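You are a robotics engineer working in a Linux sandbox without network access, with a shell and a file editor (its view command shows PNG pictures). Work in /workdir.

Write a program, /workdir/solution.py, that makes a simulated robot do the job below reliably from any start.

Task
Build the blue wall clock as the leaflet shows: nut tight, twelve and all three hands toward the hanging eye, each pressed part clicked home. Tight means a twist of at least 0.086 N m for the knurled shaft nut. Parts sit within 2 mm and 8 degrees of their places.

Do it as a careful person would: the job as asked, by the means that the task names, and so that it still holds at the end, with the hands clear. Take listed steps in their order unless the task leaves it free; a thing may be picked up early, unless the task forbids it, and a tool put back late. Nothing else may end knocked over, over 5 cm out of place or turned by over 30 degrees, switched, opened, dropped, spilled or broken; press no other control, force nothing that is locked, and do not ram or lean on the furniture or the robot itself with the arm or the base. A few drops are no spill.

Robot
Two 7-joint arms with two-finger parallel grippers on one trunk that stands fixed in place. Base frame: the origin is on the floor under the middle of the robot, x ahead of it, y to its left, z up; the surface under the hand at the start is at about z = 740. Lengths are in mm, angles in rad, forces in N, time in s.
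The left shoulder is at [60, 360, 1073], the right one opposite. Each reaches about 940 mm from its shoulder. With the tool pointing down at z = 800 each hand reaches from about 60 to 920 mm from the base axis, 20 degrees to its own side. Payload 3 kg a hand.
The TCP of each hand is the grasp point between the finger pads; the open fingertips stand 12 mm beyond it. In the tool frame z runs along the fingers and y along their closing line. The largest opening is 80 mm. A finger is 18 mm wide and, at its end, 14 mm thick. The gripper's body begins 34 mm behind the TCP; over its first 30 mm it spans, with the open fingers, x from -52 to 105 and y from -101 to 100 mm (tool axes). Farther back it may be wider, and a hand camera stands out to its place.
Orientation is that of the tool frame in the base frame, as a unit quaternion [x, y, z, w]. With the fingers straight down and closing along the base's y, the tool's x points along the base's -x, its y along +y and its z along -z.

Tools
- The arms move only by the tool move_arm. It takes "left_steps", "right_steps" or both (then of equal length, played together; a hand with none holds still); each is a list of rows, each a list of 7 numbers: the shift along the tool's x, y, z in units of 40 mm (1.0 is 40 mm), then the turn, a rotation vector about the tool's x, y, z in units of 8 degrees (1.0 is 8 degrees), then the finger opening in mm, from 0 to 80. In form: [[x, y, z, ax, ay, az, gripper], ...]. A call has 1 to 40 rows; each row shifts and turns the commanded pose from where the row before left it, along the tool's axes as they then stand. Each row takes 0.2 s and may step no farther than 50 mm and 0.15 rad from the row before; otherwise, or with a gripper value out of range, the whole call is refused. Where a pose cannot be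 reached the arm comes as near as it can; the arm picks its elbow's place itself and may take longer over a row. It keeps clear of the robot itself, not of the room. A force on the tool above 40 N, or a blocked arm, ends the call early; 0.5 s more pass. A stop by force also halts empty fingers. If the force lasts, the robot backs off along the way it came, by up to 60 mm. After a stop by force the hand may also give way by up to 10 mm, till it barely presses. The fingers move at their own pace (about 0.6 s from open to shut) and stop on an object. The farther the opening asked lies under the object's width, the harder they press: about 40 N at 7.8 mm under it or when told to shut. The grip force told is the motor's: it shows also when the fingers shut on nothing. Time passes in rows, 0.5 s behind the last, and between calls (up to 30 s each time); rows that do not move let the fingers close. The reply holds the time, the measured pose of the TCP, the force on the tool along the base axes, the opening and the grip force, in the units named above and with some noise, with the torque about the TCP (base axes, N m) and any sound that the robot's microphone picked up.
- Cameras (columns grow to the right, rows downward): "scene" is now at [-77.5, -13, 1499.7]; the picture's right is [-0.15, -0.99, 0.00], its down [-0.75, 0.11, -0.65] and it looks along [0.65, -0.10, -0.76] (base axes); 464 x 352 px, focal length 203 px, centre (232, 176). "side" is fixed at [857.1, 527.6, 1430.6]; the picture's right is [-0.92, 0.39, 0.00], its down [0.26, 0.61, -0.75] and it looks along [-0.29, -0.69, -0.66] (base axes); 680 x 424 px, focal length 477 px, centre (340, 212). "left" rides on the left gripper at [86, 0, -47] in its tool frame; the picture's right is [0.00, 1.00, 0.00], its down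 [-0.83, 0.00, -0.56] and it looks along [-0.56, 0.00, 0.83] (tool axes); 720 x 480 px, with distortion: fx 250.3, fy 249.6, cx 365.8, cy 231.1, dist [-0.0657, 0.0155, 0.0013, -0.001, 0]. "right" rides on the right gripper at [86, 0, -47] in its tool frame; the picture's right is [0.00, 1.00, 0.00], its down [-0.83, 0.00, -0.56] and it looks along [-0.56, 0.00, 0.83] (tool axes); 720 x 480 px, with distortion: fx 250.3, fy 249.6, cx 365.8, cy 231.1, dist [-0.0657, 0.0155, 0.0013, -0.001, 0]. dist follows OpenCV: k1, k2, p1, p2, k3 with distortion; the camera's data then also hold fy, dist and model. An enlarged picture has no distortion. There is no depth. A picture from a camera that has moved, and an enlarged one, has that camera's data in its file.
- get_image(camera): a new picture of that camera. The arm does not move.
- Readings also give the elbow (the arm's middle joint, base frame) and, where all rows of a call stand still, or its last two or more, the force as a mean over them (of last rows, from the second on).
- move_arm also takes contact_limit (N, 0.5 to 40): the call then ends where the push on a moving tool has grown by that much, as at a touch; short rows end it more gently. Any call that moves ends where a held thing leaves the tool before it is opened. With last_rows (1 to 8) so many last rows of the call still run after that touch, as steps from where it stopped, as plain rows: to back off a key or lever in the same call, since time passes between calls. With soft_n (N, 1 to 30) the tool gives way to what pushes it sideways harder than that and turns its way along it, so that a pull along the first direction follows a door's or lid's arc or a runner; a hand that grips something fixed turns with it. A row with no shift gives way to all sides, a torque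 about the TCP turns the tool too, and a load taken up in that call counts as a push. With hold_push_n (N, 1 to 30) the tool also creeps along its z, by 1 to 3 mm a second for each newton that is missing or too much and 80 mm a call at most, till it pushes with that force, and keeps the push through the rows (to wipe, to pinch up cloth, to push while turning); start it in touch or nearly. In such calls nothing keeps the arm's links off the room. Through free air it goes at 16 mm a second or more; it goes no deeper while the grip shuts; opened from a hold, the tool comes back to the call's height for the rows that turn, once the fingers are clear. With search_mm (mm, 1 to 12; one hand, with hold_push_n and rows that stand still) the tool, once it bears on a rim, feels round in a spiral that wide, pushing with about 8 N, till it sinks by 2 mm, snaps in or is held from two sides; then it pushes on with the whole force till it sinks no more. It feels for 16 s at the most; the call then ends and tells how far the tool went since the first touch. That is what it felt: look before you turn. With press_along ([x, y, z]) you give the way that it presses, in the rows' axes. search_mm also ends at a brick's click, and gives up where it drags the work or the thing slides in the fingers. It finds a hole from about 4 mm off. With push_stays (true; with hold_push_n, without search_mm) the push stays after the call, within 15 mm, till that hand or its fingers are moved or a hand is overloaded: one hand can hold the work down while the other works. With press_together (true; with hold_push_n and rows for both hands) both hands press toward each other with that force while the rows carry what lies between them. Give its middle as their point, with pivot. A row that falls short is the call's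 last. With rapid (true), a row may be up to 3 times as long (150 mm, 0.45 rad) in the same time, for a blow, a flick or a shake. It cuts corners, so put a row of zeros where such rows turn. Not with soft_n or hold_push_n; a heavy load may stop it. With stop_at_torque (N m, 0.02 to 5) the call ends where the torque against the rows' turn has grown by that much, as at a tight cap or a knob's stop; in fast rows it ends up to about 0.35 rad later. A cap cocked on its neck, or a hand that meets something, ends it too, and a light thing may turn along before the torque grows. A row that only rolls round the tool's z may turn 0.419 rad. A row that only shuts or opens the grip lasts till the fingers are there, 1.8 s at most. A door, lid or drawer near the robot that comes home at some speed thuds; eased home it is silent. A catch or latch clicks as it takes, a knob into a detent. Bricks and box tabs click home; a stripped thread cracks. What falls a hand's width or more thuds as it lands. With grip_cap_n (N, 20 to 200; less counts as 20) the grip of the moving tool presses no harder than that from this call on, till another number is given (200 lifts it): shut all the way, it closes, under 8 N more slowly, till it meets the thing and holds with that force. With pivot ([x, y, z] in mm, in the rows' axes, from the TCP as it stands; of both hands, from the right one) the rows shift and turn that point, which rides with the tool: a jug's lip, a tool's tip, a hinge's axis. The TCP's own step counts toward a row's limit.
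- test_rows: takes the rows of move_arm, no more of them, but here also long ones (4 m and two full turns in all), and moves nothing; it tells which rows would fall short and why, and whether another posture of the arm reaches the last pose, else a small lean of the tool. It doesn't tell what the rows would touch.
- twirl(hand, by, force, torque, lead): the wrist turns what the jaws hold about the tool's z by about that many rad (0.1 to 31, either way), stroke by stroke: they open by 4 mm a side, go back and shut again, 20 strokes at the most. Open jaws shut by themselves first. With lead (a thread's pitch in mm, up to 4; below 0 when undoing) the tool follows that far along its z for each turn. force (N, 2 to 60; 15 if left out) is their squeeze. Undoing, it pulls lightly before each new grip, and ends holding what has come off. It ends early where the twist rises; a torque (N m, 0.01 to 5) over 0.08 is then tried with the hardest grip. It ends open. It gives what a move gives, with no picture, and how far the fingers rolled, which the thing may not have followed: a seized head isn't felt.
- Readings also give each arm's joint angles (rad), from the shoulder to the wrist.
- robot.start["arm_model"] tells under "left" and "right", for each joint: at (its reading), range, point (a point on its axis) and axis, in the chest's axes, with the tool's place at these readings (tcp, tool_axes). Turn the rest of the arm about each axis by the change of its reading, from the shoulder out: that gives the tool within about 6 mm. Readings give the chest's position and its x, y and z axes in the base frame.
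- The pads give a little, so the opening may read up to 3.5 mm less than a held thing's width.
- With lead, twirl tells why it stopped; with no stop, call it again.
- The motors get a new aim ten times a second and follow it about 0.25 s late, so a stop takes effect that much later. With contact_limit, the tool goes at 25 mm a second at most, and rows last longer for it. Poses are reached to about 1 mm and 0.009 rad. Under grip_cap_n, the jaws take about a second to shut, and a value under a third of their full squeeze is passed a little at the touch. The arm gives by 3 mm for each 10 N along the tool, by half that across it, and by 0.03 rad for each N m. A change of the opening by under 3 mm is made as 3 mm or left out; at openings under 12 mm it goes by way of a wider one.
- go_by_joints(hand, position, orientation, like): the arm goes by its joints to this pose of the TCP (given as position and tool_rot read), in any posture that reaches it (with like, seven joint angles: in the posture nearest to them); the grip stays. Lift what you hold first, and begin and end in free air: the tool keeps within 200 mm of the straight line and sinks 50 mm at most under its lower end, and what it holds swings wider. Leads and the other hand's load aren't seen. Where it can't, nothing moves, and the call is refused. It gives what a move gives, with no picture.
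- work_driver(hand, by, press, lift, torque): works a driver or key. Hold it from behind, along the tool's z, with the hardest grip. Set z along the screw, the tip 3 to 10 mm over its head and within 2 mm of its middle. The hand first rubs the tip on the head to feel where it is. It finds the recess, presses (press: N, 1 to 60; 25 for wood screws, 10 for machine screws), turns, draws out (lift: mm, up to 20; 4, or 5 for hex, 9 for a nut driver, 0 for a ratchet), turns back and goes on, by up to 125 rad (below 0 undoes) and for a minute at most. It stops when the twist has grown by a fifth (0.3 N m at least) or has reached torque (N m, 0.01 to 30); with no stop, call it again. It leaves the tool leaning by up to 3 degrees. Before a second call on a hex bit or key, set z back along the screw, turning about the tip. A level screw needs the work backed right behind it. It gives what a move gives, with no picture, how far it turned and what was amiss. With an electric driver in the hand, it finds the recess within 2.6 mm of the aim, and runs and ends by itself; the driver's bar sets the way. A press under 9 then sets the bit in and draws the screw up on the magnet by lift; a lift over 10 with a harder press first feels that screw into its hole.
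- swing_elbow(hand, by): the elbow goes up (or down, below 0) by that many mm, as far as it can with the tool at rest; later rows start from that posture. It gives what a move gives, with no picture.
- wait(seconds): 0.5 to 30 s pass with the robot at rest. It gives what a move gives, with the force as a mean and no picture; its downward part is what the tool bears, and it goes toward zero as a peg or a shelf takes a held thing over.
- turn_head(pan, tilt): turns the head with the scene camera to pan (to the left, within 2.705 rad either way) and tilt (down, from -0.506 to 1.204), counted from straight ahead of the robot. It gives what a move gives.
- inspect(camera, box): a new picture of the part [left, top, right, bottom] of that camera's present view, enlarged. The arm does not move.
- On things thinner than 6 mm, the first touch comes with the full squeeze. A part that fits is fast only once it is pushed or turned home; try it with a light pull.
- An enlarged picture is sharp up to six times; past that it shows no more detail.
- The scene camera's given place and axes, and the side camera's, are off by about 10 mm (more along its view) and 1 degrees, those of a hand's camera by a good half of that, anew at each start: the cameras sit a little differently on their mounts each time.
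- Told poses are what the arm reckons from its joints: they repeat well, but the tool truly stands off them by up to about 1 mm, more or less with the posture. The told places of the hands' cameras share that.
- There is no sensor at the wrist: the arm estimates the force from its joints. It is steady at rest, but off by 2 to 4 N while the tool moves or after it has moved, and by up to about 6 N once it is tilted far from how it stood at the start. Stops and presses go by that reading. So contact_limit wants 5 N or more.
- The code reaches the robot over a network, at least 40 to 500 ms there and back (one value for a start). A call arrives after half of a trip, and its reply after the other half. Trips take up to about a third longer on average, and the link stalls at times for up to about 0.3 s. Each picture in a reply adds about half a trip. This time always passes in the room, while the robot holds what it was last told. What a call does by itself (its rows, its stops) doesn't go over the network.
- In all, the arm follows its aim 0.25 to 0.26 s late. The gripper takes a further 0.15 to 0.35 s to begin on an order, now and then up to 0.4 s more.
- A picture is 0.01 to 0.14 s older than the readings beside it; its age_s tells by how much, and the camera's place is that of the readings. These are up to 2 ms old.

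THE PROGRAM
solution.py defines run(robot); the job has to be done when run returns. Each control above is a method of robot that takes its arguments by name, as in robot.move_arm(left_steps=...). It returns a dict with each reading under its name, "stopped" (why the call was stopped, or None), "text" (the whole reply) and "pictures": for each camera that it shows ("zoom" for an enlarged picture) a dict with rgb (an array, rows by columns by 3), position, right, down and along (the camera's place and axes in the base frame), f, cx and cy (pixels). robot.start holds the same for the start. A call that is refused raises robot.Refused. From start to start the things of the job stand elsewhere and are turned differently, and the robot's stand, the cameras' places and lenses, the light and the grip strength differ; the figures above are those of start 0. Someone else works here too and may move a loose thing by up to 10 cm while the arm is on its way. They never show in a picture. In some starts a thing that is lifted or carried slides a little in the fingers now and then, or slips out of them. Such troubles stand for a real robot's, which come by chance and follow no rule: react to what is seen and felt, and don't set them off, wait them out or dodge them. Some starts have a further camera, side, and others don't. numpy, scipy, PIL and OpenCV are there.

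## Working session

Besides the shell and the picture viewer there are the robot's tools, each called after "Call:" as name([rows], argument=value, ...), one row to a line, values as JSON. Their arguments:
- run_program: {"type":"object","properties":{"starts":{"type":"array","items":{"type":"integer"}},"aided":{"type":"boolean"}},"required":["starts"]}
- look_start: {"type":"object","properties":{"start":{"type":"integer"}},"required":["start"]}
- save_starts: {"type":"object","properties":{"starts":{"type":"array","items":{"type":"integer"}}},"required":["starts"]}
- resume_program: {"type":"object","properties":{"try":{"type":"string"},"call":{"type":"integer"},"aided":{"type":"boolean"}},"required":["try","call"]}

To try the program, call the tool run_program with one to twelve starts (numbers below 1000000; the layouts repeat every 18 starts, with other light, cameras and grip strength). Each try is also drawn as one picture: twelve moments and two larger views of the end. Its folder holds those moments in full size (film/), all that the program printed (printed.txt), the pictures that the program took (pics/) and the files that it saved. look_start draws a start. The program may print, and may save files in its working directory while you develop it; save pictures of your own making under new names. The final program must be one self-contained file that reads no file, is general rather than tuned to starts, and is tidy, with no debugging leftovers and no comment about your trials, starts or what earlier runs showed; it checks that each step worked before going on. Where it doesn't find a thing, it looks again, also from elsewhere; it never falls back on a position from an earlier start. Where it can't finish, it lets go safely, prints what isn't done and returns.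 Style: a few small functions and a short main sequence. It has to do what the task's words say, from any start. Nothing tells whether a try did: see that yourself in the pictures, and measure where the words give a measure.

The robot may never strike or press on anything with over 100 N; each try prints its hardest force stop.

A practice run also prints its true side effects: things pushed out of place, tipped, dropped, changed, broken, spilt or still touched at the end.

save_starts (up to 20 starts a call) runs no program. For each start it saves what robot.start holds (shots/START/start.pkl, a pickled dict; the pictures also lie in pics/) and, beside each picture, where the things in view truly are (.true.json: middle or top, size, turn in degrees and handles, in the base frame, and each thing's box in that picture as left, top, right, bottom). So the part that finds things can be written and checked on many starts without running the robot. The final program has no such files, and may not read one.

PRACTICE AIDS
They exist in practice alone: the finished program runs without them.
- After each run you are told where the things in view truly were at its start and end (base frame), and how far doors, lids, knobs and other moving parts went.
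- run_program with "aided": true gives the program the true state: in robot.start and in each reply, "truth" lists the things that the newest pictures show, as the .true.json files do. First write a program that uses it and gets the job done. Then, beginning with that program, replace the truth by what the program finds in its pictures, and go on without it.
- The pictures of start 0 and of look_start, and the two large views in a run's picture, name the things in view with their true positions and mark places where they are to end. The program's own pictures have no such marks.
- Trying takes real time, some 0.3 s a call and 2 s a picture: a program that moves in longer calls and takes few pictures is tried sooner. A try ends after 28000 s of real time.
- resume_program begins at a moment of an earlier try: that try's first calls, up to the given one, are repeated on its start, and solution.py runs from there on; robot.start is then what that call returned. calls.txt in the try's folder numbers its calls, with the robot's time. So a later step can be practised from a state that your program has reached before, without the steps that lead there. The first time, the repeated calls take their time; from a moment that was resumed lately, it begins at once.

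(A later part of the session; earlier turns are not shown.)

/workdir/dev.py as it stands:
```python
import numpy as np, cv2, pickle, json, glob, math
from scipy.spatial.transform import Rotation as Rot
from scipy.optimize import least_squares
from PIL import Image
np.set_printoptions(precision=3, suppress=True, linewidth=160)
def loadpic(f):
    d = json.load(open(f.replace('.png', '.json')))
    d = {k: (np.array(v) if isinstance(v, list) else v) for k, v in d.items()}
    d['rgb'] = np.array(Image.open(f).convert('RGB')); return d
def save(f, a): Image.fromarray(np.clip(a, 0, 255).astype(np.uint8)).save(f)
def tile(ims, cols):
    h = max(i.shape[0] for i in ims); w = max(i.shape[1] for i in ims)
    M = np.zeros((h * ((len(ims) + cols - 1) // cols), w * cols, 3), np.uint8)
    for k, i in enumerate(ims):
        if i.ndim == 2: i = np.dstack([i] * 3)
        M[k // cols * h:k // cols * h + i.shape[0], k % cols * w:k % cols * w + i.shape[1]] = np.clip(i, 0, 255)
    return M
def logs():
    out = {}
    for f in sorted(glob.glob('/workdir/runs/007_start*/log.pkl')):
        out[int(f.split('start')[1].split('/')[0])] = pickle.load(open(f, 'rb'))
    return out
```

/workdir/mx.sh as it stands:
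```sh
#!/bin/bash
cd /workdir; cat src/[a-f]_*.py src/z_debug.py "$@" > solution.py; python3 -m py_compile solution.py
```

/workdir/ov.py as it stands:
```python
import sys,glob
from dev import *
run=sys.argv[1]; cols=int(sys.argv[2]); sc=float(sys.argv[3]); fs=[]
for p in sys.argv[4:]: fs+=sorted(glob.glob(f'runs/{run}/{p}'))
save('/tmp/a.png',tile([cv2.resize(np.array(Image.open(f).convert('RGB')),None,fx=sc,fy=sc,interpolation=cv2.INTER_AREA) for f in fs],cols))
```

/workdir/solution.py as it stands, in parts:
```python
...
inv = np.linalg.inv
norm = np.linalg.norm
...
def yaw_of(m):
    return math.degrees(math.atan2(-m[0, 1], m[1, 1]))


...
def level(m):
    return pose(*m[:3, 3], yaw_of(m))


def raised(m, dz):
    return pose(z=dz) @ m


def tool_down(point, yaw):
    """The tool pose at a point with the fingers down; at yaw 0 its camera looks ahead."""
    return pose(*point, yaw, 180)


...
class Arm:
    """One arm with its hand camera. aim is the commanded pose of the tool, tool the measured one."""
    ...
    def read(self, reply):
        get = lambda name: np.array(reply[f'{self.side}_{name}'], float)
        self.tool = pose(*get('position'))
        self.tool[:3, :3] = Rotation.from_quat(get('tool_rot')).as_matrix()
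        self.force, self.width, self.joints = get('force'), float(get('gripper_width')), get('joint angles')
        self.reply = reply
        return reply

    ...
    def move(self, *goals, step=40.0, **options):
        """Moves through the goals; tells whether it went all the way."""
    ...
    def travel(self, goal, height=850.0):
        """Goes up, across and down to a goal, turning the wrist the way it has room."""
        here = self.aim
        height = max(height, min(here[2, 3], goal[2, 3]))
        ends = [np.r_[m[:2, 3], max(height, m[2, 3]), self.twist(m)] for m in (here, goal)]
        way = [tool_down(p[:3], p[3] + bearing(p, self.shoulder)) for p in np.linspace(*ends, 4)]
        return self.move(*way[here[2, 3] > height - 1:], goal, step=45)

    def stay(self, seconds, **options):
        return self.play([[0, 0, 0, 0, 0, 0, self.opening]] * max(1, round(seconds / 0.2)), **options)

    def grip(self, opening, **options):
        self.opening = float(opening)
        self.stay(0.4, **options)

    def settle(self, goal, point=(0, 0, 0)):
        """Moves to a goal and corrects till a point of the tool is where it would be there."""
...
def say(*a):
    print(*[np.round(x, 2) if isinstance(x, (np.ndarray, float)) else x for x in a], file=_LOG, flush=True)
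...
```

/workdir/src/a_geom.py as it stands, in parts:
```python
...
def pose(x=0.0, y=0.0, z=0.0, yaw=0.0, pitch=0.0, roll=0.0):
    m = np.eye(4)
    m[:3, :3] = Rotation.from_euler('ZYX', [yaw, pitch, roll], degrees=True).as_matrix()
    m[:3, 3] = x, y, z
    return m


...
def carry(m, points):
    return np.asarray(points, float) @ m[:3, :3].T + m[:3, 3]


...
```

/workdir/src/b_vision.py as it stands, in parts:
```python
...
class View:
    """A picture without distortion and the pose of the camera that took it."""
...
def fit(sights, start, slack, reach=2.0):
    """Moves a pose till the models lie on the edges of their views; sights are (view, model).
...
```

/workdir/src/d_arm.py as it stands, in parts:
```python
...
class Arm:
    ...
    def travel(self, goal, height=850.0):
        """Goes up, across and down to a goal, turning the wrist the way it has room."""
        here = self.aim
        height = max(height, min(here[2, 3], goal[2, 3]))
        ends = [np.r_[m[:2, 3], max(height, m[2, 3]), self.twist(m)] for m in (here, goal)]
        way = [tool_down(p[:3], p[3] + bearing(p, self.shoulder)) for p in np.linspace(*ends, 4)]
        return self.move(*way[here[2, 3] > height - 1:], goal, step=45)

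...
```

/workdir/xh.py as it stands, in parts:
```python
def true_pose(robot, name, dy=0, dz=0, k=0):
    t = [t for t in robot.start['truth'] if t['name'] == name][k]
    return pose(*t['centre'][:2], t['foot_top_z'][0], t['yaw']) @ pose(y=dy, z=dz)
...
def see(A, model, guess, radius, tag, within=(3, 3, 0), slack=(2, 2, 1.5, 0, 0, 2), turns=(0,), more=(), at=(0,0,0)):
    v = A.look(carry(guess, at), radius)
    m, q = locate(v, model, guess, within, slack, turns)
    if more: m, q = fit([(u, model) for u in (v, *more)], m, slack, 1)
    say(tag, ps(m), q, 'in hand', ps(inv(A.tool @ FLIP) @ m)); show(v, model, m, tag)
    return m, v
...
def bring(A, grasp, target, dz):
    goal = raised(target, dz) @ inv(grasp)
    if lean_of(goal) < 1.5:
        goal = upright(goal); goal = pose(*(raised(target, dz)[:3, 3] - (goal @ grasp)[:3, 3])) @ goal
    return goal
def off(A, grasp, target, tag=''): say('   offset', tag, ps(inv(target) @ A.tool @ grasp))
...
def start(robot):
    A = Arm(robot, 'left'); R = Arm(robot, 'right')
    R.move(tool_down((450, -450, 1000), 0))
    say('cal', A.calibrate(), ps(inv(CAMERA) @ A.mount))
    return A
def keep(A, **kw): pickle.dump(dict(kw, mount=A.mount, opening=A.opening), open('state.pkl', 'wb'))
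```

```bash
cd /workdir && sed -i 's/way\[here\[2, 3\] > height - 1:\]/way[int(here[2, 3] > height - 1):]/' src/d_arm.py && cat > mock.py <<'E'
import pickle,sys,os,runpy,json,glob,numpy as np
from scipy.spatial.transform import Rotation as R
class Robot:
    class Refused(Exception): pass
    def __init__(s,k):
        s.start=pickle.load(open(f'/workdir/shots/{k}/start.pkl','rb')); s.r={a:b for a,b in s.start.items() if a!='pictures'}
        T={}
        for f in glob.glob(f'/workdir/shots/{k}/pics/*.true.json'):
            for t in json.load(open(f))['things']: T[t['name'],tuple(t['centre'])]=t
        s.start['truth']=list(T.values()); s.r.update(text='',stopped=None)
    def move_arm(s,**kw):
        for h in('left','right'):
            rows=kw.get(h+'_steps',[]); assert len(rows)<=40
            for row in rows:
                json.dumps(row); assert np.linalg.norm(row[:3])<=1.25 and np.linalg.norm(row[3:6])*8<=8.6 and 0<=row[6]<=80,row
                q=R.from_quat(s.r[h+'_tool_rot']); s.r[h+'_position']=np.array(s.r[h+'_position'])+q.apply(np.array(row[:3])*40)
                s.r[h+'_tool_rot']=(q*R.from_rotvec(np.radians(np.array(row[3:6])*8))).as_quat(); s.r[h+'_gripper_width']=row[6]
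        return dict(s.r)
    def twirl(s,**kw): return dict(s.r)
    wait=test_rows=twirl
    def inspect(s,camera,box):
        a=R.from_quat(s.r[camera+'_tool_rot']).as_matrix()@R.from_euler('zxy',[90,0,-34.27],degrees=True).as_matrix()
        return dict(pictures=dict(zoom=dict(rgb=np.random.randint(0,9,(48,72,3),np.uint8),f=50,cx=36,cy=24,right=a[:,0],down=a[:,1],along=a[:,2])))
os.makedirs('/tmp/mock',exist_ok=True); os.chdir('/tmp/mock')
runpy.run_path('/workdir/solution.py')['run'](Robot(int(sys.argv[1]))); print('mock ok')
E
./mx.sh xh.py x2.py && time python3 mock.py 12 2>&1 | tail -5
```

```text
mock ok
real	0m1.789s
user	0m1.882s
sys	0m0.074s
```

Call:
run_program(starts=[12,7], aided=true)

```text
start 12: the program ran to its end; ended at 165 s after 109 calls; force stops 1, the hardest at 40 N; side effects: none; picture: runs/010_start12/film.png
truly, at the start (base frame, mm): wooden clock case middle [607.0, 100.0, 751.0], turned -76.0 degrees; rubber shaft washer middle [418.0, 298.0, 760.0], turned -88.0 degrees; blue dial pan middle [610.0, 314.0, 760.0], turned -72.0 degrees; brass shaft washer middle [421.0, 243.0, 760.0], turned -88.0 degrees; quartz clock movement middle [412.0, 58.0, 759.0], turned -92.0 degrees; clock battery middle [374.0, 274.0, 756.0], turned 109.0 degrees; knurled shaft nut middle [423.0, 189.0, 762.0], turned -88.0 degrees; hour stud middle [392.0, -21.0, 761.0], turned -90.0 degrees; hour stud middle [348.0, -21.0, 761.0], turned -90.0 degrees; hour stud middle [392.0, -65.0, 761.0], turned -90.0 degrees; hour stud middle [348.0, -65.0, 761.0], turned -90.0 degrees; short clock hand middle [362.0, -118.0, 760.0], turned -90.0 degrees; long clock hand middle [371.0, -173.0, 760.0], turned -90.0 degrees; sweep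 hand middle [367.0, -228.0, 761.0], turned -90.0 degrees; glazed clock bezel middle [522.0, -114.0, 747.0], turned -94.0 degrees; dial rest middle [610.0, 314.0, 746.0], turned -72.0 degrees
truly, at the end (base frame, mm): wooden clock case middle [606.0, 99.0, 751.0], turned -76.0 degrees; rubber shaft washer middle [593.0, 96.0, 763.0], turned -76.0 degrees; blue dial pan middle [593.0, 96.0, 772.0], turned -76.0 degrees; brass shaft washer middle [421.0, 243.0, 760.0], turned -88.0 degrees; quartz clock movement middle [598.0, 97.0, 764.0], turned -76.0 degrees; clock battery middle [575.0, 91.0, 755.0], turned -74.0 degrees; knurled shaft nut middle [423.0, 189.0, 762.0], turned -88.0 degrees; hour stud middle [392.0, -65.0, 761.0], turned -90.0 degrees; hour stud middle [348.0, -65.0, 761.0], turned -90.0 degrees; short clock hand middle [362.0, -118.0, 760.0], turned -90.0 degrees; long clock hand middle [371.0, -173.0, 760.0], turned -90.0 degrees; sweep hand middle [367.0, -228.0, 761.0], turned -90.0 degrees; glazed clock bezel middle [522.0, -114.0, 747.0], turned -94.0 degrees; knurled pillar nut middle [535.0, -523.0, 827.0], turned -90.0 degrees; damaged dark wheel middle [470.0, -420.0, 787.0], turned -90.0 degrees; dial rest middle [610.0, 314.0, 746.0], turned -72.0 degrees

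start 7: the program ran to its end; ended at 133 s after 119 calls; force stops 1, the hardest at 41 N; side effects: none; picture: runs/010_start7/film.png
truly, at the start (base frame, mm): wooden clock case middle [596.0, 42.0, 751.0], turned -104.0 degrees; rubber shaft washer middle [407.0, 245.0, 760.0], turned -90.0 degrees; blue dial pan middle [585.0, 228.0, 760.0], turned -77.0 degrees; brass shaft washer middle [407.0, 190.0, 760.0], turned -90.0 degrees; quartz clock movement middle [404.0, 46.0, 759.0], turned -144.0 degrees; clock battery middle [323.0, 342.0, 747.0], turned 23.0 degrees; knurled shaft nut middle [407.0, 135.0, 762.0], turned -90.0 degrees; hour stud middle [412.0, -42.0, 761.0], turned -86.0 degrees; hour stud middle [369.0, -45.0, 761.0], turned -86.0 degrees; hour stud middle [416.0, -85.0, 761.0], turned -86.0 degrees; hour stud middle [372.0, -88.0, 761.0], turned -86.0 degrees; short clock hand middle [390.0, -140.0, 760.0], turned -86.0 degrees; long clock hand middle [403.0, -195.0, 760.0], turned -86.0 degrees; sweep hand middle [403.0, -250.0, 761.0], turned -86.0 degrees; glazed clock bezel middle [631.0, -214.0, 747.0], turned -174.0 degrees; dial rest middle [585.0, 228.0, 746.0], turned -77.0 degrees
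truly, at the end (base frame, mm): wooden clock case middle [598.0, 42.0, 751.0], turned -104.0 degrees; rubber shaft washer middle [585.0, 45.0, 764.0], turned -104.0 degrees; blue dial pan middle [585.0, 45.0, 773.0], turned -104.0 degrees; brass shaft washer middle [407.0, 190.0, 760.0], turned -90.0 degrees; quartz clock movement middle [590.0, 43.0, 765.0], turned -104.0 degrees; clock battery middle [567.0, 49.0, 756.0], turned -104.0 degrees; knurled shaft nut middle [407.0, 135.0, 762.0], turned -90.0 degrees; hour stud middle [412.0, -42.0, 761.0], turned -86.0 degrees; hour stud middle [369.0, -45.0, 761.0], turned -86.0 degrees; hour stud middle [416.0, -85.0, 761.0], turned -86.0 degrees; hour stud middle [372.0, -88.0, 761.0], turned -86.0 degrees; short clock hand middle [390.0, -140.0, 760.0], turned -86.0 degrees; long clock hand middle [403.0, -195.0, 760.0], turned -86.0 degrees; sweep hand middle [403.0, -250.0, 761.0], turned -86.0 degrees; glazed clock bezel middle [631.0, -214.0, 747.0], turned -174.0 degrees; damaged dark wheel middle [470.0, -470.0, 787.0], turned -90.0 degrees
```

```bash
cd /workdir && cat > lg.sh <<'E'
#!/bin/bash
# compact log: hides plain moves
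sed -E 's/stops so far: [0-9]+, the hardest at [0-9]+ N//; s/ q7 [-0-9.]+//; s/\(the readings are from after the stop\)//; s/; the commanded pose is now the measured one//; s/ +/ /g' runs/$1/log.txt | awk '/^ t[0-9]/{ if ($0 ~ /heard|stopp|reach|\] [a-z]+ [a-z]/ ) {print; last=""} else last=$0; next} /offset|^tip/{ if(last!="") {split(last,a,"w"); $0=$0" w"a[2]}; last=""} {print}' | cut -c1-${2:-220}
E
chmod +x lg.sh; ./lg.sh 010_start12; ./lg.sh 010_start7 | grep -v '^[a-z]*[1-4] '
```

```text
cal 0.87 [-2.24 -1.06 -2.33 | -0.1 0.5 -0.4]
==== pick mov
mov1 [407.04 57.99 739.34 | -91.9 0.0 -0.0] 1.0 in hand [-49.05 0.27 -100.68 | -90.1 -0.1 0.3]
mov2 [406.99 58.49 739.60 | -91.9 -0.0 -0.0] 0.71 in hand [0.64 0.12 -54.40 | -90.0 -0.1 0.3]
mov3 [408.59 58.30 739.60 | -92.0 0.0 -0.0] 0.77 in hand [2.05 -0.07 -30.09 | -90.2 -0.1 0.3]
mov4 [408.21 58.69 785.41 | -91.9 0.2 -0.9] 0.82 in hand [1.66 -0.01 -30.08 | -90.1 0.1 -0.6]
case1 [593.45 96.38 739.58 | -76.4 -0.0 -0.0] 0.7 in hand [-28.89 0.08 -104.40 | -90.2 0.2 0.2]
 offset above [-0.09 -0.47 10.53 | 0.0 -0.1 -0.7] w6.7/0 g43 F [-0.7 -0.8 1. ] 
 t34.6 l [592.50 96.40 775.70 | 13.8 0.1 -0.1] w6.7/0 g43 F [-0.6 -0.3 1.2] stopped in row 13 (left hand): the force on the tool changed by as much as was asked; the commanded pose now lies on the row's line, as far alon
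 offset touch [-0.18 0.68 1.73 | 0.0 0.0 -0.7]
 offset 15 [0.10 1.04 1.44 | 0.2 0.0 -0.5] w6.7/0 g43 F [-3.7 2.2 15.4] 
 offset 22 [0.28 1.11 1.44 | 0.2 -0.1 -0.5] w6.7/0 g43 F [-5.9 3.1 20.3] 
 t40.0 l [592.70 96.10 774.20 | 13.9 -0.2 -0.1] w6.7/0 g42 F [-9. 4.5 29. ] heard: snap
 offset 30 [0.18 0.98 0.24 | 0.2 -0.0 -0.4]
mov5 [593.11 96.91 743.68 | -76.2 -0.0 -0.0] 0.87 in hand [1.67 0.69 -56.23 | -90.2 0.2 -0.1]
==== pick bat
bat1 [374.61 274.09 755.97 | 109.2 -0.0 0.0] 0.86 in hand [-49.50 -0.88 -69.08 | 90.5 -0.1 -0.2]
bat2 [374.69 274.11 755.73 | 109.2 0.0 -0.0] 0.76 in hand [0.87 -0.78 -24.27 | 90.0 -0.0 -0.2]
 t50.6 l [373.80 274.10 761.20 | 19.1 0.1 0.0] w60.0/60 g0 F [-1.3 -0.3 0.8] | stopped in row 2 (left hand): the force on the tool passed its limit at 40 N 
bat3 [376.56 274.11 755.73 | 109.4 0.0 -0.0] 0.67 in hand [1.42 -0.46 -10.96 | 90.2 -0.0 -0.2]
bat4 [377.76 272.66 801.75 | 109.4 0.1 -0.1] 0.79 in hand [1.26 -1.84 -10.95 | 90.2 0.1 -0.3]
mov6 [593.10 96.92 744.46 | -76.3 0.0 -0.0] 0.89 in hand [-47.04 -2.18 -79.85 | 89.9 0.3 -0.0]
 offset above [0.19 0.36 17.49 | -0.2 -0.1 -0.4] w49.0/0 g43 F [-0.8 0. 1.8] 
 t74.1 l [576.60 91.20 775.40 | -166.7 -0.1 0.1] w49.0/0 g43 F [-0.2 0.4 2.5] | stopped in row 11 (left hand): the force on the tool changed by as much as was asked; the commanded pose now lies on the row's line, as far 
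 offset touch [-0.17 0.14 10.49 | -0.2 -0.1 -0.4]
bat5 [574.66 92.62 764.48 | -76.6 -0.1 -0.4] 0.59 in hand [1.54 -1.87 -10.91 | 90.0 0.1 -0.2]
bat6 [573.03 91.63 761.53 | -77.5 -0.0 -0.0] 0.24 in hand [3.27 -1.90 -58.77 | 89.1 0.2 0.1]
bat in mov [0.39 -20.75 17.07 | -1.2 -0.0 -0.0]
 t88.3 l [574.30 91.90 779.80 | 13.7 0.0 -0.1] w0.0/0 g34 F [-1.1 -0.7 2.4] | stopped in row 12 (left hand): the force on the tool changed by as much as was asked; the commanded pose now lies on the row's line, as far al
tip [0.91 -18.75 33.64 | 90.0 -0.3 -0.3] w0.0/0 g33 F [-0.3 -0.7 7.4] 
 t91.9 l [575.20 91.60 774.30 | 13.7 -0.4 -0.3] w0.0/0 g34 F [-0.3 0.7 12.8] heard: snap | 
tip [0.94 -18.65 29.84 | 90.0 -0.4 -0.3]
mov7 [593.22 97.04 744.48 | -76.1 -0.0 -0.0] 0.88 in hand [20.37 0.63 -67.84 | -89.8 0.1 0.2]
bat7 [576.72 93.31 752.64 | -74.9 -0.0 -0.0] 0.73 in hand [3.43 0.88 -59.75 | -88.6 0.1 0.2]
bat in mov [-0.33 -16.91 8.15 | 1.2 -0.0 0.0]
==== pick rub
rub1 [418.20 298.42 759.20 | -88.0 -0.0 -0.0] 0.83 in hand [-48.41 0.05 -75.53 | -90.3 -0.2 0.6]
rub2 [418.26 298.50 759.02 | -88.0 -0.0 0.0] 0.93 in hand [1.92 -1.05 -30.95 | -90.3 -0.1 0.6]
rub3 [419.34 298.51 759.03 | -88.0 -0.0 0.0] 0.69 in hand [0.85 0.25 -9.86 | -90.3 -0.1 0.6]
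rub4 [419.67 298.58 805.13 | -88.0 -1.7 0.8] 0.97 in hand [0.98 0.02 -9.86 | -90.3 -1.8 1.4]
mov8 [593.47 96.30 745.58 | -76.2 -0.0 -0.0] 0.95 in hand [-25.94 -3.33 -80.12 | -90.4 -2.1 1.8]
 offset above [-0.03 0.52 21.85 | -0.0 0.3 -0.3] w20.7/0 g17 F [-0.3 -0.4 -0.2] 
 t119.2 l [593.60 96.10 781.40 | 14.1 1.7 2.2] w20.7/0 g17 F [-0.6 0. 1.6] | stopped in row 16 (left hand): the force on the tool changed by as much as was asked; the commanded pose now lies on the row's line, as far alo
 offset touch [-0.18 0.76 8.45 | -0.0 0.3 -0.3]
rub5 [592.79 96.26 772.57 | -76.2 0.3 -0.3] 0.65 in hand [-0.46 0.02 -8.86 | -90.4 -1.8 1.5]
rub6 [597.28 97.48 763.05 | -76.2 -0.0 -0.0] 0.36 in hand [5.77 -1.93 -57.77 | -90.4 -2.1 1.8]
rubber in mov [-0.24 3.97 17.47 | 0.0 0.0 0.0]
==== pick dial
dial1 [609.45 313.94 753.60 | -72.2 0.0 -0.0] 0.98 in hand [-49.75 63.04 -96.71 | 89.7 0.1 0.1]
dial2 [609.59 314.01 754.29 | -72.2 0.0 0.0] 0.88 in hand [-0.66 63.20 -51.03 | 89.6 0.1 0.2]
dial3 [609.66 314.67 754.22 | -72.4 0.0 0.0] 0.91 in hand [-0.68 62.43 -21.18 | 89.9 0.1 0.1]
dial4 [609.47 314.77 800.66 | -72.6 0.7 0.0] 0.91 in hand [-0.79 62.27 -21.26 | 89.8 0.7 0.2]
mov9 [593.47 96.30 745.58 | -76.2 -0.0 -0.0] 0.27 in hand [-1.60 61.65 -118.18 | 89.8 0.2 0.2]
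dial5 [592.08 95.90 791.58 | -76.1 0.3 -0.1] 0.95 in hand [-0.08 62.81 -22.04 | 89.9 0.5 0.0]
 offset above [-0.26 -0.31 19.89 | 0.0 0.5 0.0] w1.1/0 g43 F [-0.7 -0.4 0.7] 
 offset touch [-0.15 -0.85 -0.79 | 0.0 0.4 0.0] w1.1/0 g43 F [-1.5 0.4 2. ] 
 offset 10 [-0.37 -0.69 -1.36 | 0.0 0.3 -0.0] w1.1/0 g43 F [-4.3 1.6 8.9] 
dial6 [592.26 95.59 765.95 | -76.1 -0.8 -0.0] 0.97 in hand [-0.11 63.04 -21.06 | 89.9 -0.4 0.1]
dial7 [592.19 95.52 765.44 | -76.0 -0.1 -0.0] 1.0 in hand [-21.03 -0.15 -94.47 | -89.9 -0.4 0.0]
dial in mov [0.45 -1.43 19.86 | 0.2 -0.1 -0.0]
cal 0.93 [-1.28 -4.45 6.37 | 0.2 0.2 0.3]
==== pick mov
 offset above [-0.12 0.20 10.57 | 0.2 0.0 -0.2] w6.8/0 g35 F [-0.9 -1.7 2. ] 
 t29.2 l [583.00 45.50 779.70 | -13.4 -1.4 0.2] w6.8/0 g35 F [-1.4 -2.2 1.8] stopped in row 9 (left hand): the force on the tool changed by as much as was asked; the commanded pose now lies on the row's line, as far alon
 offset touch [-0.27 -0.04 5.47 | 0.1 0.0 -0.2]
 offset 15 [-0.22 1.74 1.57 | 0.2 -0.0 0.1] w6.8/0 g35 F [-2. -1.3 14.5] 
 offset 22 [-0.10 1.92 1.48 | 0.2 -0.1 0.2] w6.8/0 g35 F [-4.5 0.4 21.2] 
 offset 30 [-0.05 1.88 1.27 | 0.2 -0.0 0.1] w6.8/0 g36 F [-6.9 2.1 27.4] 
mov5 [585.40 44.80 746.39 | -103.9 0.0 0.0] 0.9 in hand [-0.21 -0.71 -56.12 | -90.7 -0.2 -1.3]
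==== pick bat
 t42.7 l [338.40 348.90 752.50 | 22.8 -0.0 0.1] w23.8/24 g0 F [2.4 0.3 0.3] | stopped in row 2 (left hand): the force on the tool passed its limit at 41 N 
mov6 [584.54 44.77 746.19 | -103.9 0.0 0.0] 0.89 in hand [-42.76 18.36 -79.43 | -0.3 -0.0 -0.0]
 offset above [-0.20 0.01 18.01 | -0.0 -0.0 -0.1] w12.9/0 g35 F [-1.1 -0.7 2.4] 
 t63.7 l [562.70 36.10 775.70 | -103.6 0.0 0.0] w12.9/0 g35 F [-0.3 -1.7 1.9] | stopped in row 12 (left hand): the force on the tool changed by as much as was asked; the commanded pose now lies on the row's line, as far 
 offset touch [0.38 -0.26 10.41 | -0.0 -0.0 -0.1]
bat5 [565.99 49.28 766.39 | -103.7 -0.0 -0.1] 0.53 in hand [-13.57 0.11 -9.34 | -0.2 -0.1 -0.1]
bat6 [566.34 49.10 761.10 | -104.2 0.0 0.0] 0.77 in hand [-12.58 0.48 -59.71 | -0.7 -0.1 -0.0]
bat in mov [0.17 -18.71 14.91 | -0.3 0.0 0.0]
 t73.5 l [566.20 49.40 779.60 | -13.9 -0.1 0.0] w0.0/0 g27 F [ 1.7 -0.5 2. ] | stopped in row 12 (left hand): the force on the tool changed by as much as was asked; the commanded pose now lies on the row's line, as far a
tip [-0.12 -18.82 32.01 | 90.0 -0.3 0.0] w0.0/0 g27 F [ 1.4 -0.1 8.8] 
 t76.6 l [566.70 49.30 775.30 | -14.0 -0.5 -0.1] w0.0/0 g28 F [-0.4 0.1 13.8] heard: snap | 
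tip [-0.11 -18.41 29.11 | 89.9 -0.5 -0.1]
mov7 [584.94 44.69 746.51 | -103.9 0.0 0.0] 0.95 in hand [19.80 0.21 -66.76 | -90.0 0.2 0.1]
bat7 [568.38 50.80 755.40 | -104.0 -0.0 0.0] 0.78 in hand [2.26 2.15 -57.89 | -90.1 0.2 0.1]
bat in mov [-1.95 -17.55 8.89 | -0.1 -0.0 0.0]
==== pick rub
mov8 [585.10 44.67 746.12 | -103.9 -0.0 0.0] 0.93 in hand [-27.53 -0.13 -81.38 | -90.5 -0.2 0.6]
 offset above [0.59 -0.61 22.59 | 0.0 -0.7 0.7] w20.7/0 g20 F [-2. 0.5 1.2] 
 offset touch [0.39 -0.14 1.99 | 0.0 -0.9 0.7] w20.7/0 g20 F [-0.4 0.2 3.5] 
rub5 [585.10 44.30 765.47 | -103.9 -0.9 0.7] 0.6 in hand [1.13 0.01 -10.22 | -90.5 -1.0 1.3]
rub6 [584.44 45.17 763.76 | -103.9 -0.0 0.0] 0.71 in hand [1.32 0.97 -51.63 | -90.5 -0.1 0.6]
rubber in mov [-0.32 -0.76 17.64 | -0.0 -0.0 0.0]
==== pick dial
mov9 [585.10 44.67 746.12 | -103.9 0.0 0.0] 0.13 in hand [0.34 63.80 -110.64 | 0.6 -0.2 0.7]
dial5 [585.02 43.67 785.49 | -104.3 -0.0 -1.0] 0.97 in hand [0.37 62.53 -21.63 | 0.2 -0.2 -0.4]
 offset above [-0.43 -0.20 19.63 | -0.0 0.3 -1.2] w1.4/0 g35 F [-0.9 0. 1.6] 
 t125.9 l [525.10 60.30 796.40 | -104.5 0.1 -0.2] w1.4/0 g35 F [-2.5 0.3 3.2] | stopped in row 17 (left hand): the force on the tool changed by as much as was asked; the commanded pose now lies on the row's line, as far 
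 offset touch [-0.26 -0.38 7.75 | -0.0 0.3 -0.7]
 offset 10 [0.25 -0.36 2.05 | -0.0 0.3 -0.7] w1.4/0 g35 F [-2.3 0. 2.7] 
dial6 [585.69 43.97 769.46 | -104.2 0.0 0.0] 0.97 in hand [0.31 62.80 -20.99 | 0.3 -0.2 0.2]
dial7 [585.53 44.64 767.18 | -103.8 -0.0 0.2] 1.0 in hand [-19.27 -0.46 -98.21 | -90.1 -0.1 0.5]
dial in mov [-0.07 0.43 21.07 | 0.1 -0.0 0.2]
```

```bash
cd /workdir && cat >> lib.py <<'E'
FLIP = pose(pitch=180)
def ps(m):
    r = Rotation.from_matrix(m[:3, :3]).as_euler('ZYX', degrees=True)
    if abs(r[2]) > 90: r = Rotation.from_matrix((m @ pose(pitch=180))[:3, :3]).as_euler('ZYX', degrees=True)
    return '[%.2f %.2f %.2f | %.1f %.1f %.1f]' % (*m[:3, 3], *r)
def getview(run, k):
    if isinstance(k, str): k = int(sorted(glob.glob(f'/workdir/runs/{run}/o*_{k}.jpg'))[0].split('/o')[-1][:3])
    v = View.__new__(View); v.__dict__.update(pickle.load(open(f'/workdir/runs/{run}/v{k:03d}.pkl', 'rb'))); v.rgb = v.rgb.astype(np.float32); return v
def logged(run, tag):
    import re
    l = [l for l in open(f'/workdir/runs/{run}/log.txt') if l.startswith(tag + ' [')][0]
    return pose(*[float(x) for x in re.findall(r'-?\d+\.\d+', l)[:6]])
E
cat > t16.py <<'E'
from lib import *
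for run in ('010_start12','010_start7'):
  for model,tags,at in ((movement_edges,'mov1 mov2 mov3',17.5),(movement_edges,'mov5 mov6 mov7 mov8',17.5),(rubber_edges,'rub1 rub2 rub3',1),(battery_edges,'bat1 bat2 bat3',0),(dial_edges,'dial1 dial2 dial3',0)):
    A=[];b=[];rays=[]
    for t in tags.split():
        v=getview(run,t); m,q=fit([(v,model)],logged(run,t),(3,3,3,0,0,1),1)
        p=carry(m,(0,0,at)); d=(p-v.eye)/norm(p-v.eye); P=np.eye(3)-np.outer(d,d); A.append(P); b.append(P@p); rays.append((p,d))
        m6,q6=fit([(v,model)],m,(3,3,3,3,3,3),1)
        J=json.load(open(sorted(glob.glob(f'runs/{run}/pics/*.json'),key=lambda f:f)[0])) if 0 else None
        print(t,ps(m),round(q,2),'view %.0f deg'%np.degrees(np.arccos(-d[2])),'6dof',ps(m6))
    x=np.linalg.lstsq(np.vstack(A),np.concatenate(b),rcond=None)[0]
    print('   tri',x-[0,0,at],[(P@(x-p)).round(2) for P,(p,d) in zip(A,rays)])
E
python3 t16.py; ls runs/010_start12/pics | head -8; cat runs/010_start12/pics/$(ls runs/010_start12/pics | grep -v true | grep json | sed -n 8p)
```

```text
mov1 [407.05 57.99 739.32 | -91.9 0.0 -0.0] 1.0 view 16 deg 6dof [406.87 58.02 739.45 | -91.9 0.1 -0.5]
mov2 [407.15 58.49 739.47 | -91.8 0.0 -0.0] 0.82 view 46 deg 6dof [407.05 58.51 739.48 | -91.8 0.0 -0.3]
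mov3 [408.61 58.30 739.59 | -92.0 0.0 -0.0] 0.79 view 56 deg 6dof [408.07 58.39 739.67 | -91.9 0.2 -1.0]
   tri [406.562  58.261 740.608] [array([-0.1 ,  0.29, -0.03]), array([ 0.28, -0.23,  0.29]), array([-0.18, -0.05, -0.27])]
mov5 [593.11 96.91 743.67 | -76.2 -0.0 -0.0] 0.88 view 46 deg 6dof [593.07 96.90 743.69 | -76.2 -0.0 -0.1]
mov6 [593.10 96.92 744.47 | -76.3 0.0 -0.0] 0.89 view 20 deg 6dof [592.98 96.93 744.47 | -76.3 0.1 -0.4]
mov7 [593.22 97.04 744.48 | -76.1 -0.0 -0.0] 0.88 view 47 deg 6dof [593.16 97.00 744.52 | -76.3 -0.1 -0.1]
mov8 [593.46 96.30 745.60 | -76.2 -0.0 -0.0] 0.96 view 27 deg 6dof [593.44 96.24 745.64 | -76.3 -0.2 -0.0]
   tri [593.311  96.824 744.312] [array([ 0.43, -0.03,  0.42]), array([ 0.24, -0.09, -0.08]), array([-0.01, -0.25, -0.08]), array([-0.66,  0.37, -0.26])]
rub1 [418.20 298.42 759.22 | -88.0 -0.0 -0.0] 0.81 view 17 deg 6dof [418.18 298.42 759.37 | -88.0 -1.0 -1.2]
rub2 [418.16 298.53 759.11 | -88.0 -0.0 -0.0] 1.0 view 48 deg 6dof [418.17 298.53 759.10 | -88.0 -0.1 -0.0]
rub3 [418.64 298.47 759.54 | -88.0 -0.0 0.0] 0.65 view 57 deg 6dof [419.04 298.27 759.32 | -88.0 -1.7 0.5]
   tri [417.979 298.446 759.682] [array([-0.07,  0.05, -0.02]), array([ 0.21, -0.06,  0.23]), array([-0.14,  0.01, -0.21])]
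bat1 [374.61 274.09 755.97 | 109.2 -0.0 -0.0] 0.86 view 18 deg 6dof [374.59 274.10 756.01 | 109.6 -1.3 -0.0]
bat2 [375.13 274.17 755.38 | 109.2 0.0 -0.0] 0.78 view 50 deg 6dof [375.09 274.14 755.42 | 108.0 1.0 -0.0]
bat3 [376.78 274.27 755.58 | 109.3 0.0 -0.0] 0.66 view 56 deg 6dof [377.26 274.68 755.24 | 106.9 1.3 -0.0]
   tri [374.388 273.763 756.696] [array([ 0.01, -0.24, -0.02]), array([ 0.33, -0.01,  0.37]), array([-0.34,  0.25, -0.35])]
dial1 [609.45 313.94 753.59 | -72.2 0.0 -0.0] 0.98 view 28 deg 6dof [609.46 313.93 753.58 | -72.2 0.0 -0.1]
dial2 [609.55 313.69 754.16 | -72.2 0.0 -0.0] 0.96 view 48 deg 6dof [609.54 313.66 754.14 | -72.2 0.0 -0.1]
dial3 [609.20 314.05 753.71 | -72.4 0.0 -0.0] 0.98 view 57 deg 6dof [609.20 314.03 753.70 | -72.4 0.1 -0.1]
   tri [609.477 314.047 754.026] [array([-0.01, -0.09,  0.05]), array([-0.11,  0.3 , -0.2 ]), array([ 0.13, -0.21,  0.15])]
mov1 [401.07 49.90 739.42 | -143.5 0.0 -0.0] 1.0 view 16 deg 6dof [401.06 49.95 739.44 | -143.5 0.1 -0.1]
mov2 [401.36 49.89 739.80 | -143.4 0.0 0.0] 0.83 view 48 deg 6dof [401.45 49.90 739.81 | -143.1 0.3 0.2]
mov3 [402.05 49.18 739.52 | -143.4 0.0 -0.0] 0.79 view 59 deg 6dof [401.93 49.41 739.50 | -143.1 0.2 -0.7]
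   tri [401.037  50.244 740.334] [array([ 0.14,  0.13, -0.01]), array([ 0.01, -0.06,  0.06]), array([-0.15, -0.07, -0.05])]
mov5 [585.37 44.81 746.41 | -103.9 0.0 0.0] 0.9 view 49 deg 6dof [585.42 44.80 746.39 | -103.9 0.0 0.1]
mov6 [584.54 44.76 746.19 | -103.9 -0.0 -0.0] 0.89 view 25 deg 6dof [584.45 44.80 746.23 | -103.9 0.0 -0.3]
mov7 [584.93 44.69 746.52 | -103.9 -0.0 0.0] 0.94 view 50 deg 6dof [584.99 44.66 746.50 | -104.0 -0.1 0.1]
mov8 [585.10 44.67 746.11 | -103.9 -0.0 0.0] 0.93 view 29 deg 6dof [585.14 44.64 746.09 | -104.0 -0.1 0.1]
   tri [584.57   44.901 746.944] [array([-0.1 , -0.07, -0.09]), array([ 0.09, -0.17,  0.09]), array([0.07, 0.11, 0.05]), array([-0.06,  0.13, -0.05])]
rub1 [407.51 245.00 759.00 | -90.0 -0.0 -0.0] 0.9 view 18 deg 6dof [407.46 245.00 759.18 | -90.0 -0.8 -1.0]
rub2 [407.52 245.05 759.34 | -90.0 0.0 0.0] 1.0 view 52 deg 6dof [407.66 245.06 759.23 | -90.0 0.0 0.2]
rub3 [406.98 244.41 759.96 | -90.0 -0.0 0.0] 0.78 view 60 deg 6dof [408.09 244.40 759.32 | -90.0 -0.8 0.5]
   tri [407.264 244.819 759.687] [array([-0.02, -0.17, -0.01]), array([ 0.07, -0.23,  0.09]), array([-0.05,  0.4 , -0.08])]
bat1 [323.09 342.29 746.24 | 23.1 0.0 -0.0] 0.87 view 11 deg 6dof [323.04 342.27 746.46 | 23.1 0.8 -0.0]
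bat2 [323.68 342.40 746.91 | 23.1 0.0 0.0] 0.87 view 50 deg 6dof [323.45 342.30 747.17 | 23.1 0.5 0.0]
bat3 [323.75 342.58 747.35 | 22.6 0.0 -0.0] 0.82 view 56 deg 6dof [323.61 342.51 747.45 | 22.6 0.3 -0.0]
   tri [322.78  342.112 747.909] [array([-0.  , -0.06, -0.  ]), array([0.05, 0.12, 0.12]), array([-0.05, -0.06, -0.11])]
dial1 [584.60 228.35 753.77 | -76.5 -0.0 0.0] 1.0 view 30 deg 6dof [584.62 228.37 753.74 | -76.6 -0.1 0.0]
dial2 [584.70 228.38 753.92 | -76.5 -0.0 0.0] 0.95 view 52 deg 6dof [584.75 228.37 753.89 | -76.5 -0.1 0.0]
dial3 [584.83 228.27 753.75 | -76.3 -0.0 -0.0] 0.97 view 60 deg 6dof [584.85 228.29 753.76 | -76.3 -0.0 -0.1]
   tri [584.604 228.41  753.917] [array([0.07, 0.04, 0.03]), array([-0.05, -0.01, -0.05]), array([-0.02, -0.03,  0.02])]
000_left.json
000_left.png
000_right.json
000_right.png
000_scene.json
000_scene.png
000_side.json
000_side.png
{"position": [372.0, 59.2, 887.4], "right": [0.0315, 0.9995, 0.0016], "down": [0.8285, -0.027, 0.5594], "along": [0.5592, -0.0163, -0.8289], "f": 629.7, "cx": 352.9, "cy": 456.7, "age_s": 0.095}
```

```bash
cd /workdir && sed -E 's/stops so far: [0-9]+, the hardest at [0-9]+ N//' runs/010_start12/log.txt | grep -E '^  t' | awk 'NR>=17 && NR<=34' | cut -c1-420;  sed -E 's/stops so far: [0-9]+, the hardest at [0-9]+ N//' runs/010_start12/log.txt | grep -A6 't88.3' | cut -c1-150; python3 ov.py 010_start12 3 .6 'o*bat5*' 'o*bat6*' 'o*bat7*' 'o*rub5*' 'o*rub6*' 'o*mov9*' 'o*dial5*' 'o*dial6*' 'o*dial7*'
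```

```text
  t34.6 l [592.50 96.40 775.70 | 13.8 0.1 -0.1] w6.7/0 g43 F [-0.6 -0.3  1.2] q7 0.82 stopped in row 13 (left hand): the force on the tool changed by as much as was asked; the commanded pose now lies on the row's line, as far along as the tool got
  t36.4 l [592.80 96.20 775.40 | 13.9 -0.1 -0.1] w6.7/0 g43 F [-3.7  2.2 15.4] q7 0.82 
  t38.2 l [592.90 96.10 775.40 | 13.9 -0.1 -0.2] w6.7/0 g43 F [-5.9  3.1 20.3] q7 0.82 
  t40.0 l [592.70 96.10 774.20 | 13.9 -0.2 -0.1] w6.7/0 g42 F [-9.   4.5 29. ] q7 0.83 heard: snap
  t42.4 l [592.40 96.80 774.50 | 13.9 -0.2 -0.1] w13.7/14 g0 F [-0.6 -0.7  0.5] q7 0.83 
  t43.6 l [591.50 96.00 799.90 | 13.9 -0.2 -0.1] w13.7/14 g0 F [-0.3  0.1  0.7] q7 0.82 
  t46.6 l [421.40 290.90 824.90 | 18.6 0.0 -0.1] w60.0/60 g0 F [ 0.1 -0.5  1.6] q7 0.53 
  t48.5 l [373.70 274.60 780.00 | 19.1 0.1 0.1] w60.0/60 g0 F [-0.4 -0.6  1.7] q7 0.72 
  t50.6 l [373.80 274.10 761.20 | 19.1 0.1 0.0] w60.0/60 g0 F [-1.3 -0.3  0.8] q7 0.73  | stopped in row 2 (left hand): the force on the tool passed its limit at 40 N (the readings are from after the stop); the commanded pose is now the measured one
  t51.6 l [375.10 274.00 766.70 | 19.1 0.1 0.0] w60.0/60 g0 F [-2.5  0.1  0.2] q7 0.73 
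  t53.7 l [375.10 274.10 766.70 | 19.1 0.1 0.0] w49.0/0 g43 F [-2.5 -0.1  0.1] q7 0.73 
  t55.1 l [375.10 274.10 766.70 | 19.1 0.1 0.0] w49.0/0 g43 F [-2.4  0.   0.3] q7 0.73 
  t56.9 l [375.10 274.30 773.00 | 19.1 0.1 0.1] w49.0/0 g43 F [-1.4  0.9  1.7] q7 0.72 
  t58.6 l [376.00 274.00 812.70 | 19.2 0.1 0.0] w49.0/0 g43 F [-0.7 -0.1  0.3] q7 0.63 
  t65.9 l [547.80 84.00 824.30 | -166.2 -0.0 0.3] w49.0/0 g43 F [-0.4 -0.1  1.3] q7 -2.13 
  t68.0 l [577.20 90.70 781.90 | -166.7 -0.1 0.2] w49.0/0 g43 F [-1.3  0.6  1.5] q7 -2.14 
  t69.0 l [575.70 90.90 783.40 | -166.7 -0.1 0.1] w49.0/0 g43 F [-0.5  0.9  1.2] q7 -2.13 
  t70.0 l [577.00 90.90 783.50 | -166.7 -0.1 0.1] w49.0/0 g43 F [-1.   0.6  1.2] q7 -2.14 
  t88.3 l [574.30 91.90 779.80 | 13.7 0.0 -0.1] w0.0/0 g34 F [-1.1 -0.7  2.4] q7 0.59  | stopped in row 12 (left hand): the force on the tool changed 
  t90.1 l [575.10 91.60 778.10 | 13.7 -0.3 -0.3] w0.0/0 g33 F [-0.3 -0.7  7.4] q7 0.59 
tip [0.91 -18.75 33.64 | 90.0 -0.3 -0.3]
  t91.9 l [575.20 91.60 774.30 | 13.7 -0.4 -0.3] w0.0/0 g34 F [-0.3  0.7 12.8] q7 0.59 heard: snap | 
tip [0.94 -18.65 29.84 | 90.0 -0.4 -0.3]
  t93.1 l [573.80 91.80 812.40 | 13.6 0.1 0.0] w0.0/0 g33 F [-1.4 -0.2  0.1] q7 0.61 
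mov7 [593.22 97.04 744.48 | -76.1 -0.0 -0.0] 0.88 in hand [20.37 0.63 -67.84 | -89.8 0.1 0.2]
```

View /tmp/a.png

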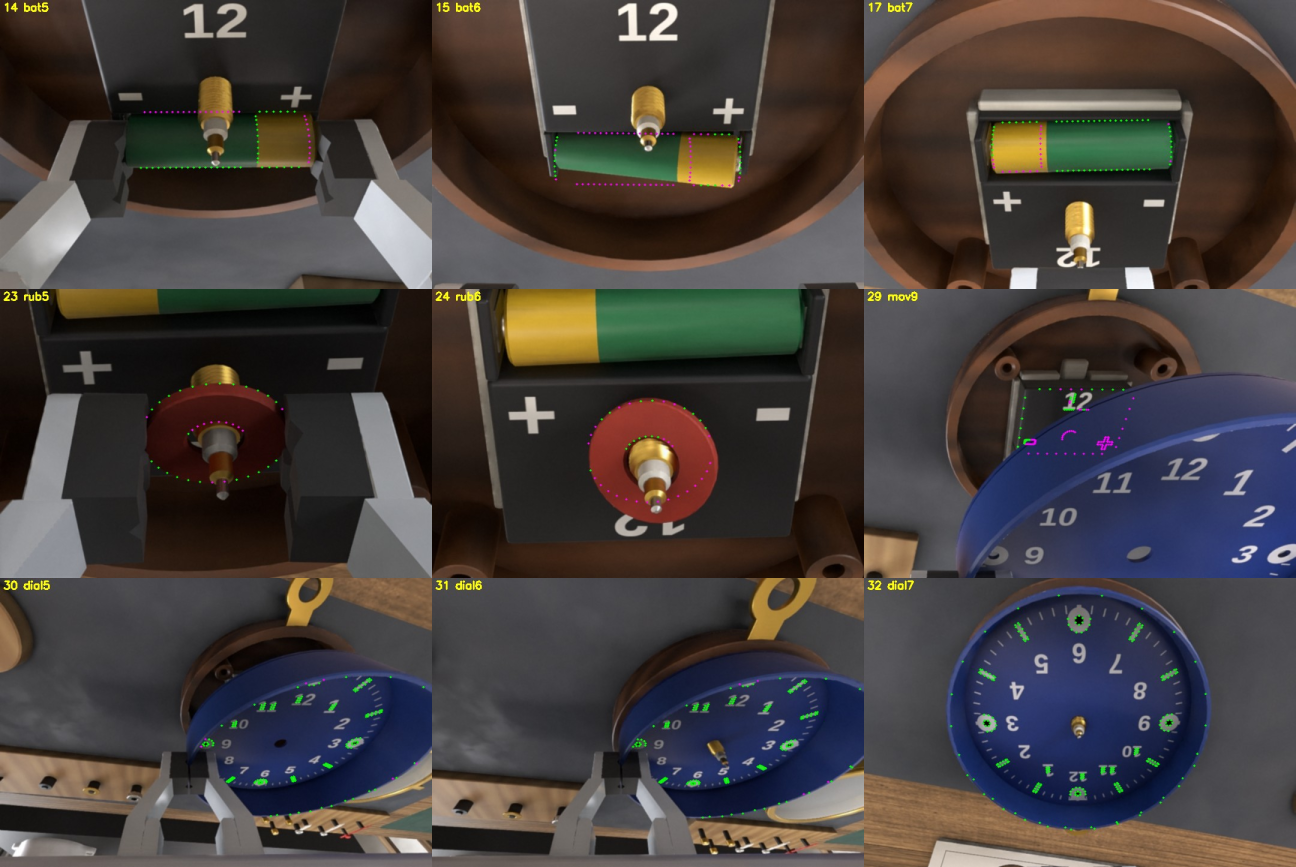

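```bash
cd /workdir
cat >> xh.py <<'E'
def resume(robot, run, layout):
    import os
    S = pickle.load(open(f'/workdir/runs/{run}/state.pkl', 'rb'))
    robot.start = dict(robot.wait(seconds=.5), pictures=pickle.load(open(f'/workdir/shots/{layout}/start.pkl', 'rb'))['pictures'], truth=S['truth'])
    A = Arm(robot, 'left'); A.mount = S['mount']; A.opening = S['opening']
    return A, S
def leave(A, gap=5, up=45):
    A.grip(A.width + 2 + gap); A.move(raised(A.aim, up), step=25); A.aim = tool_down(A.tool[:3, 3], yaw_of(A.tool))
def feel(A, grasp, target, dz, n, search=2, secs=1):
    A.settle(bring(A, grasp, target, dz), grasp[:3, 3]); off(A, grasp, target, 'above')
    A.stay(secs, hold_push_n=n, search_mm=search); off(A, grasp, target, 'felt'); A.aim = A.tool.copy()
ROUND = (2, 2, 1.5, 0, 0, 0)
def pick(A, model, m, G, width, radius, tag, slack=(2, 2, 1.5, 0, 0, 2), cap=200, at=(0,0,0), over=25):
    say('==== pick', tag)
    A.opening = width
    A.travel(raised(m @ G, over + 25) @ pose(x=-60)); m, v1 = see(A, model, m, radius, tag + '1', slack=slack, at=at)
    A.move(raised(m @ G, over - 8)); m, v2 = see(A, model, m, radius, tag + '2', more=[v1], slack=slack, at=at, within=(1, 1, 0))
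    A.settle(raised(m @ G, 0)); A.grip(0, grip_cap_n=cap); A.stay(.6)
    m, v = see(A, model, m, radius, tag + '3', slack=(2, 2, .05, *slack[3:]), at=at, within=(1, 1, 0))
    g = inv(A.tool) @ m
    A.move(raised(A.aim, 8), step=3); A.move(raised(A.aim, 40))
    m, v = see(A, model, A.tool @ g, radius, tag + '4', slack=(2, 2, .05, 0, 0, slack[5]), at=at, within=(1, 1, 0))
    return inv(A.tool) @ m
def dial_from(A, dial, tag, yaw=90, z=110, x=-20):
    A.travel(raised(dial @ pose(yaw=yaw) @ FLIP, z) @ pose(x=x))
    return see(A, dial_edges, dial, 75, tag, slack=(2, 2, 2, 0, 0, 2))[0]
E
cat > x3.py <<'E'
def run(robot):
    A, S = resume(robot, '010_start12', 12)
    dial = level(S['dial']); A.aim = tool_down(A.tool[:3, 3], yaw_of(A.tool))
    w = level(true_pose(robot, 'brass shaft washer'))
    g = pick(A, brass_edges, w, pose(z=10, yaw=90) @ FLIP, 30, 18, 'brass', slack=ROUND, cap=20)
    dial = dial_from(A, dial, 'dialA', z=70, x=-30)
    feel(A, g, dial, 17, 5); see(A, brass_edges, A.tool @ g, 20, 'brass5', slack=ROUND); leave(A)
    w, v = see(A, brass_edges, dial, 25, 'brass6', slack=ROUND); say('brass in dial', ps(inv(dial) @ w))
    w = level(true_pose(robot, 'knurled shaft nut'))
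    g = pick(A, nut_edges, w, pose(z=13, yaw=90) @ FLIP, 28, 18, 'nut', slack=ROUND)
    dial = dial_from(A, dial, 'dialB', z=70, x=-30)
    feel(A, g, dial, 17, 8); see(A, nut_edges, A.tool @ g, 20, 'nut5', slack=ROUND)
    keep(A, dial=dial, truth=S['truth'], g=g)
    for k in range(3):
        A.read(robot.twirl(hand='left', by=6.3, lead=1.0, torque=0.12)); off(A, g, dial, 'twirl'); say(A.reply['left_moment'])
        n, v = see(A, nut_edges, A.tool @ g, 20, 'nut6', slack=ROUND); say('nut in dial', ps(inv(dial) @ n))
        see(A, dial_edges, dial, 75, 'dialC', slack=(2, 2, 2, 0, 0, 5), turns=(0, -5, -10, -15))
E
./mx.sh xh.py x3.py && python3 mock.py 12 2>&1 | tail -5
```

```text
mock ok
```

Call:
resume_program(try="010_start12", call=109)

```text
start 12: the program ran to its end; ended at 329 s after 50 calls; force stops 1, the hardest at 40 N; side effects: none; picture: runs/011_start12/film.png
truly, at the start (base frame, mm): wooden clock case middle [607.0, 100.0, 751.0], turned -76.0 degrees; rubber shaft washer middle [418.0, 298.0, 760.0], turned -88.0 degrees; blue dial pan middle [610.0, 314.0, 760.0], turned -72.0 degrees; brass shaft washer middle [421.0, 243.0, 760.0], turned -88.0 degrees; quartz clock movement middle [412.0, 58.0, 759.0], turned -92.0 degrees; clock battery middle [374.0, 274.0, 756.0], turned 109.0 degrees; knurled shaft nut middle [423.0, 189.0, 762.0], turned -88.0 degrees; hour stud middle [392.0, -21.0, 761.0], turned -90.0 degrees; hour stud middle [348.0, -21.0, 761.0], turned -90.0 degrees; hour stud middle [392.0, -65.0, 761.0], turned -90.0 degrees; hour stud middle [348.0, -65.0, 761.0], turned -90.0 degrees; short clock hand middle [362.0, -118.0, 760.0], turned -90.0 degrees; long clock hand middle [371.0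, -173.0, 760.0], turned -90.0 degrees; sweep hand middle [367.0, -228.0, 761.0], turned -90.0 degrees; glazed clock bezel middle [522.0, -114.0, 747.0], turned -94.0 degrees; dial rest middle [610.0, 314.0, 746.0], turned -72.0 degrees
truly, at the end (base frame, mm): wooden clock case middle [603.0, 101.0, 751.0], turned -79.0 degrees; rubber shaft washer middle [590.0, 99.0, 763.0], turned -79.0 degrees; blue dial pan middle [590.0, 98.0, 772.0], turned -79.0 degrees; brass shaft washer middle [590.0, 98.0, 766.0], turned -81.0 degrees; quartz clock movement middle [594.0, 99.0, 764.0], turned -79.0 degrees; clock battery middle [571.0, 95.0, 755.0], turned -78.0 degrees; knurled shaft nut middle [589.0, 98.0, 772.0], turned -77.0 degrees; hour stud middle [392.0, -21.0, 761.0], turned -90.0 degrees; hour stud middle [392.0, -65.0, 761.0], turned -90.0 degrees; hour stud middle [348.0, -65.0, 761.0], turned -90.0 degrees; short clock hand middle [362.0, -118.0, 760.0], turned -90.0 degrees; long clock hand middle [371.0, -173.0, 760.0], turned -90.0 degrees; sweep hand middle [367.0, -228.0, 761.0], turned -90.0 degrees; glazed clock bezel middle [522.0, -114.0, 747.0], turned -94.0 degrees; knurled pillar nut middle [535.0, -523.0, 827.0], turned -90.0 degrees; damaged dark wheel middle [470.0, -420.0, 787.0], turned -90.0 degrees
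```

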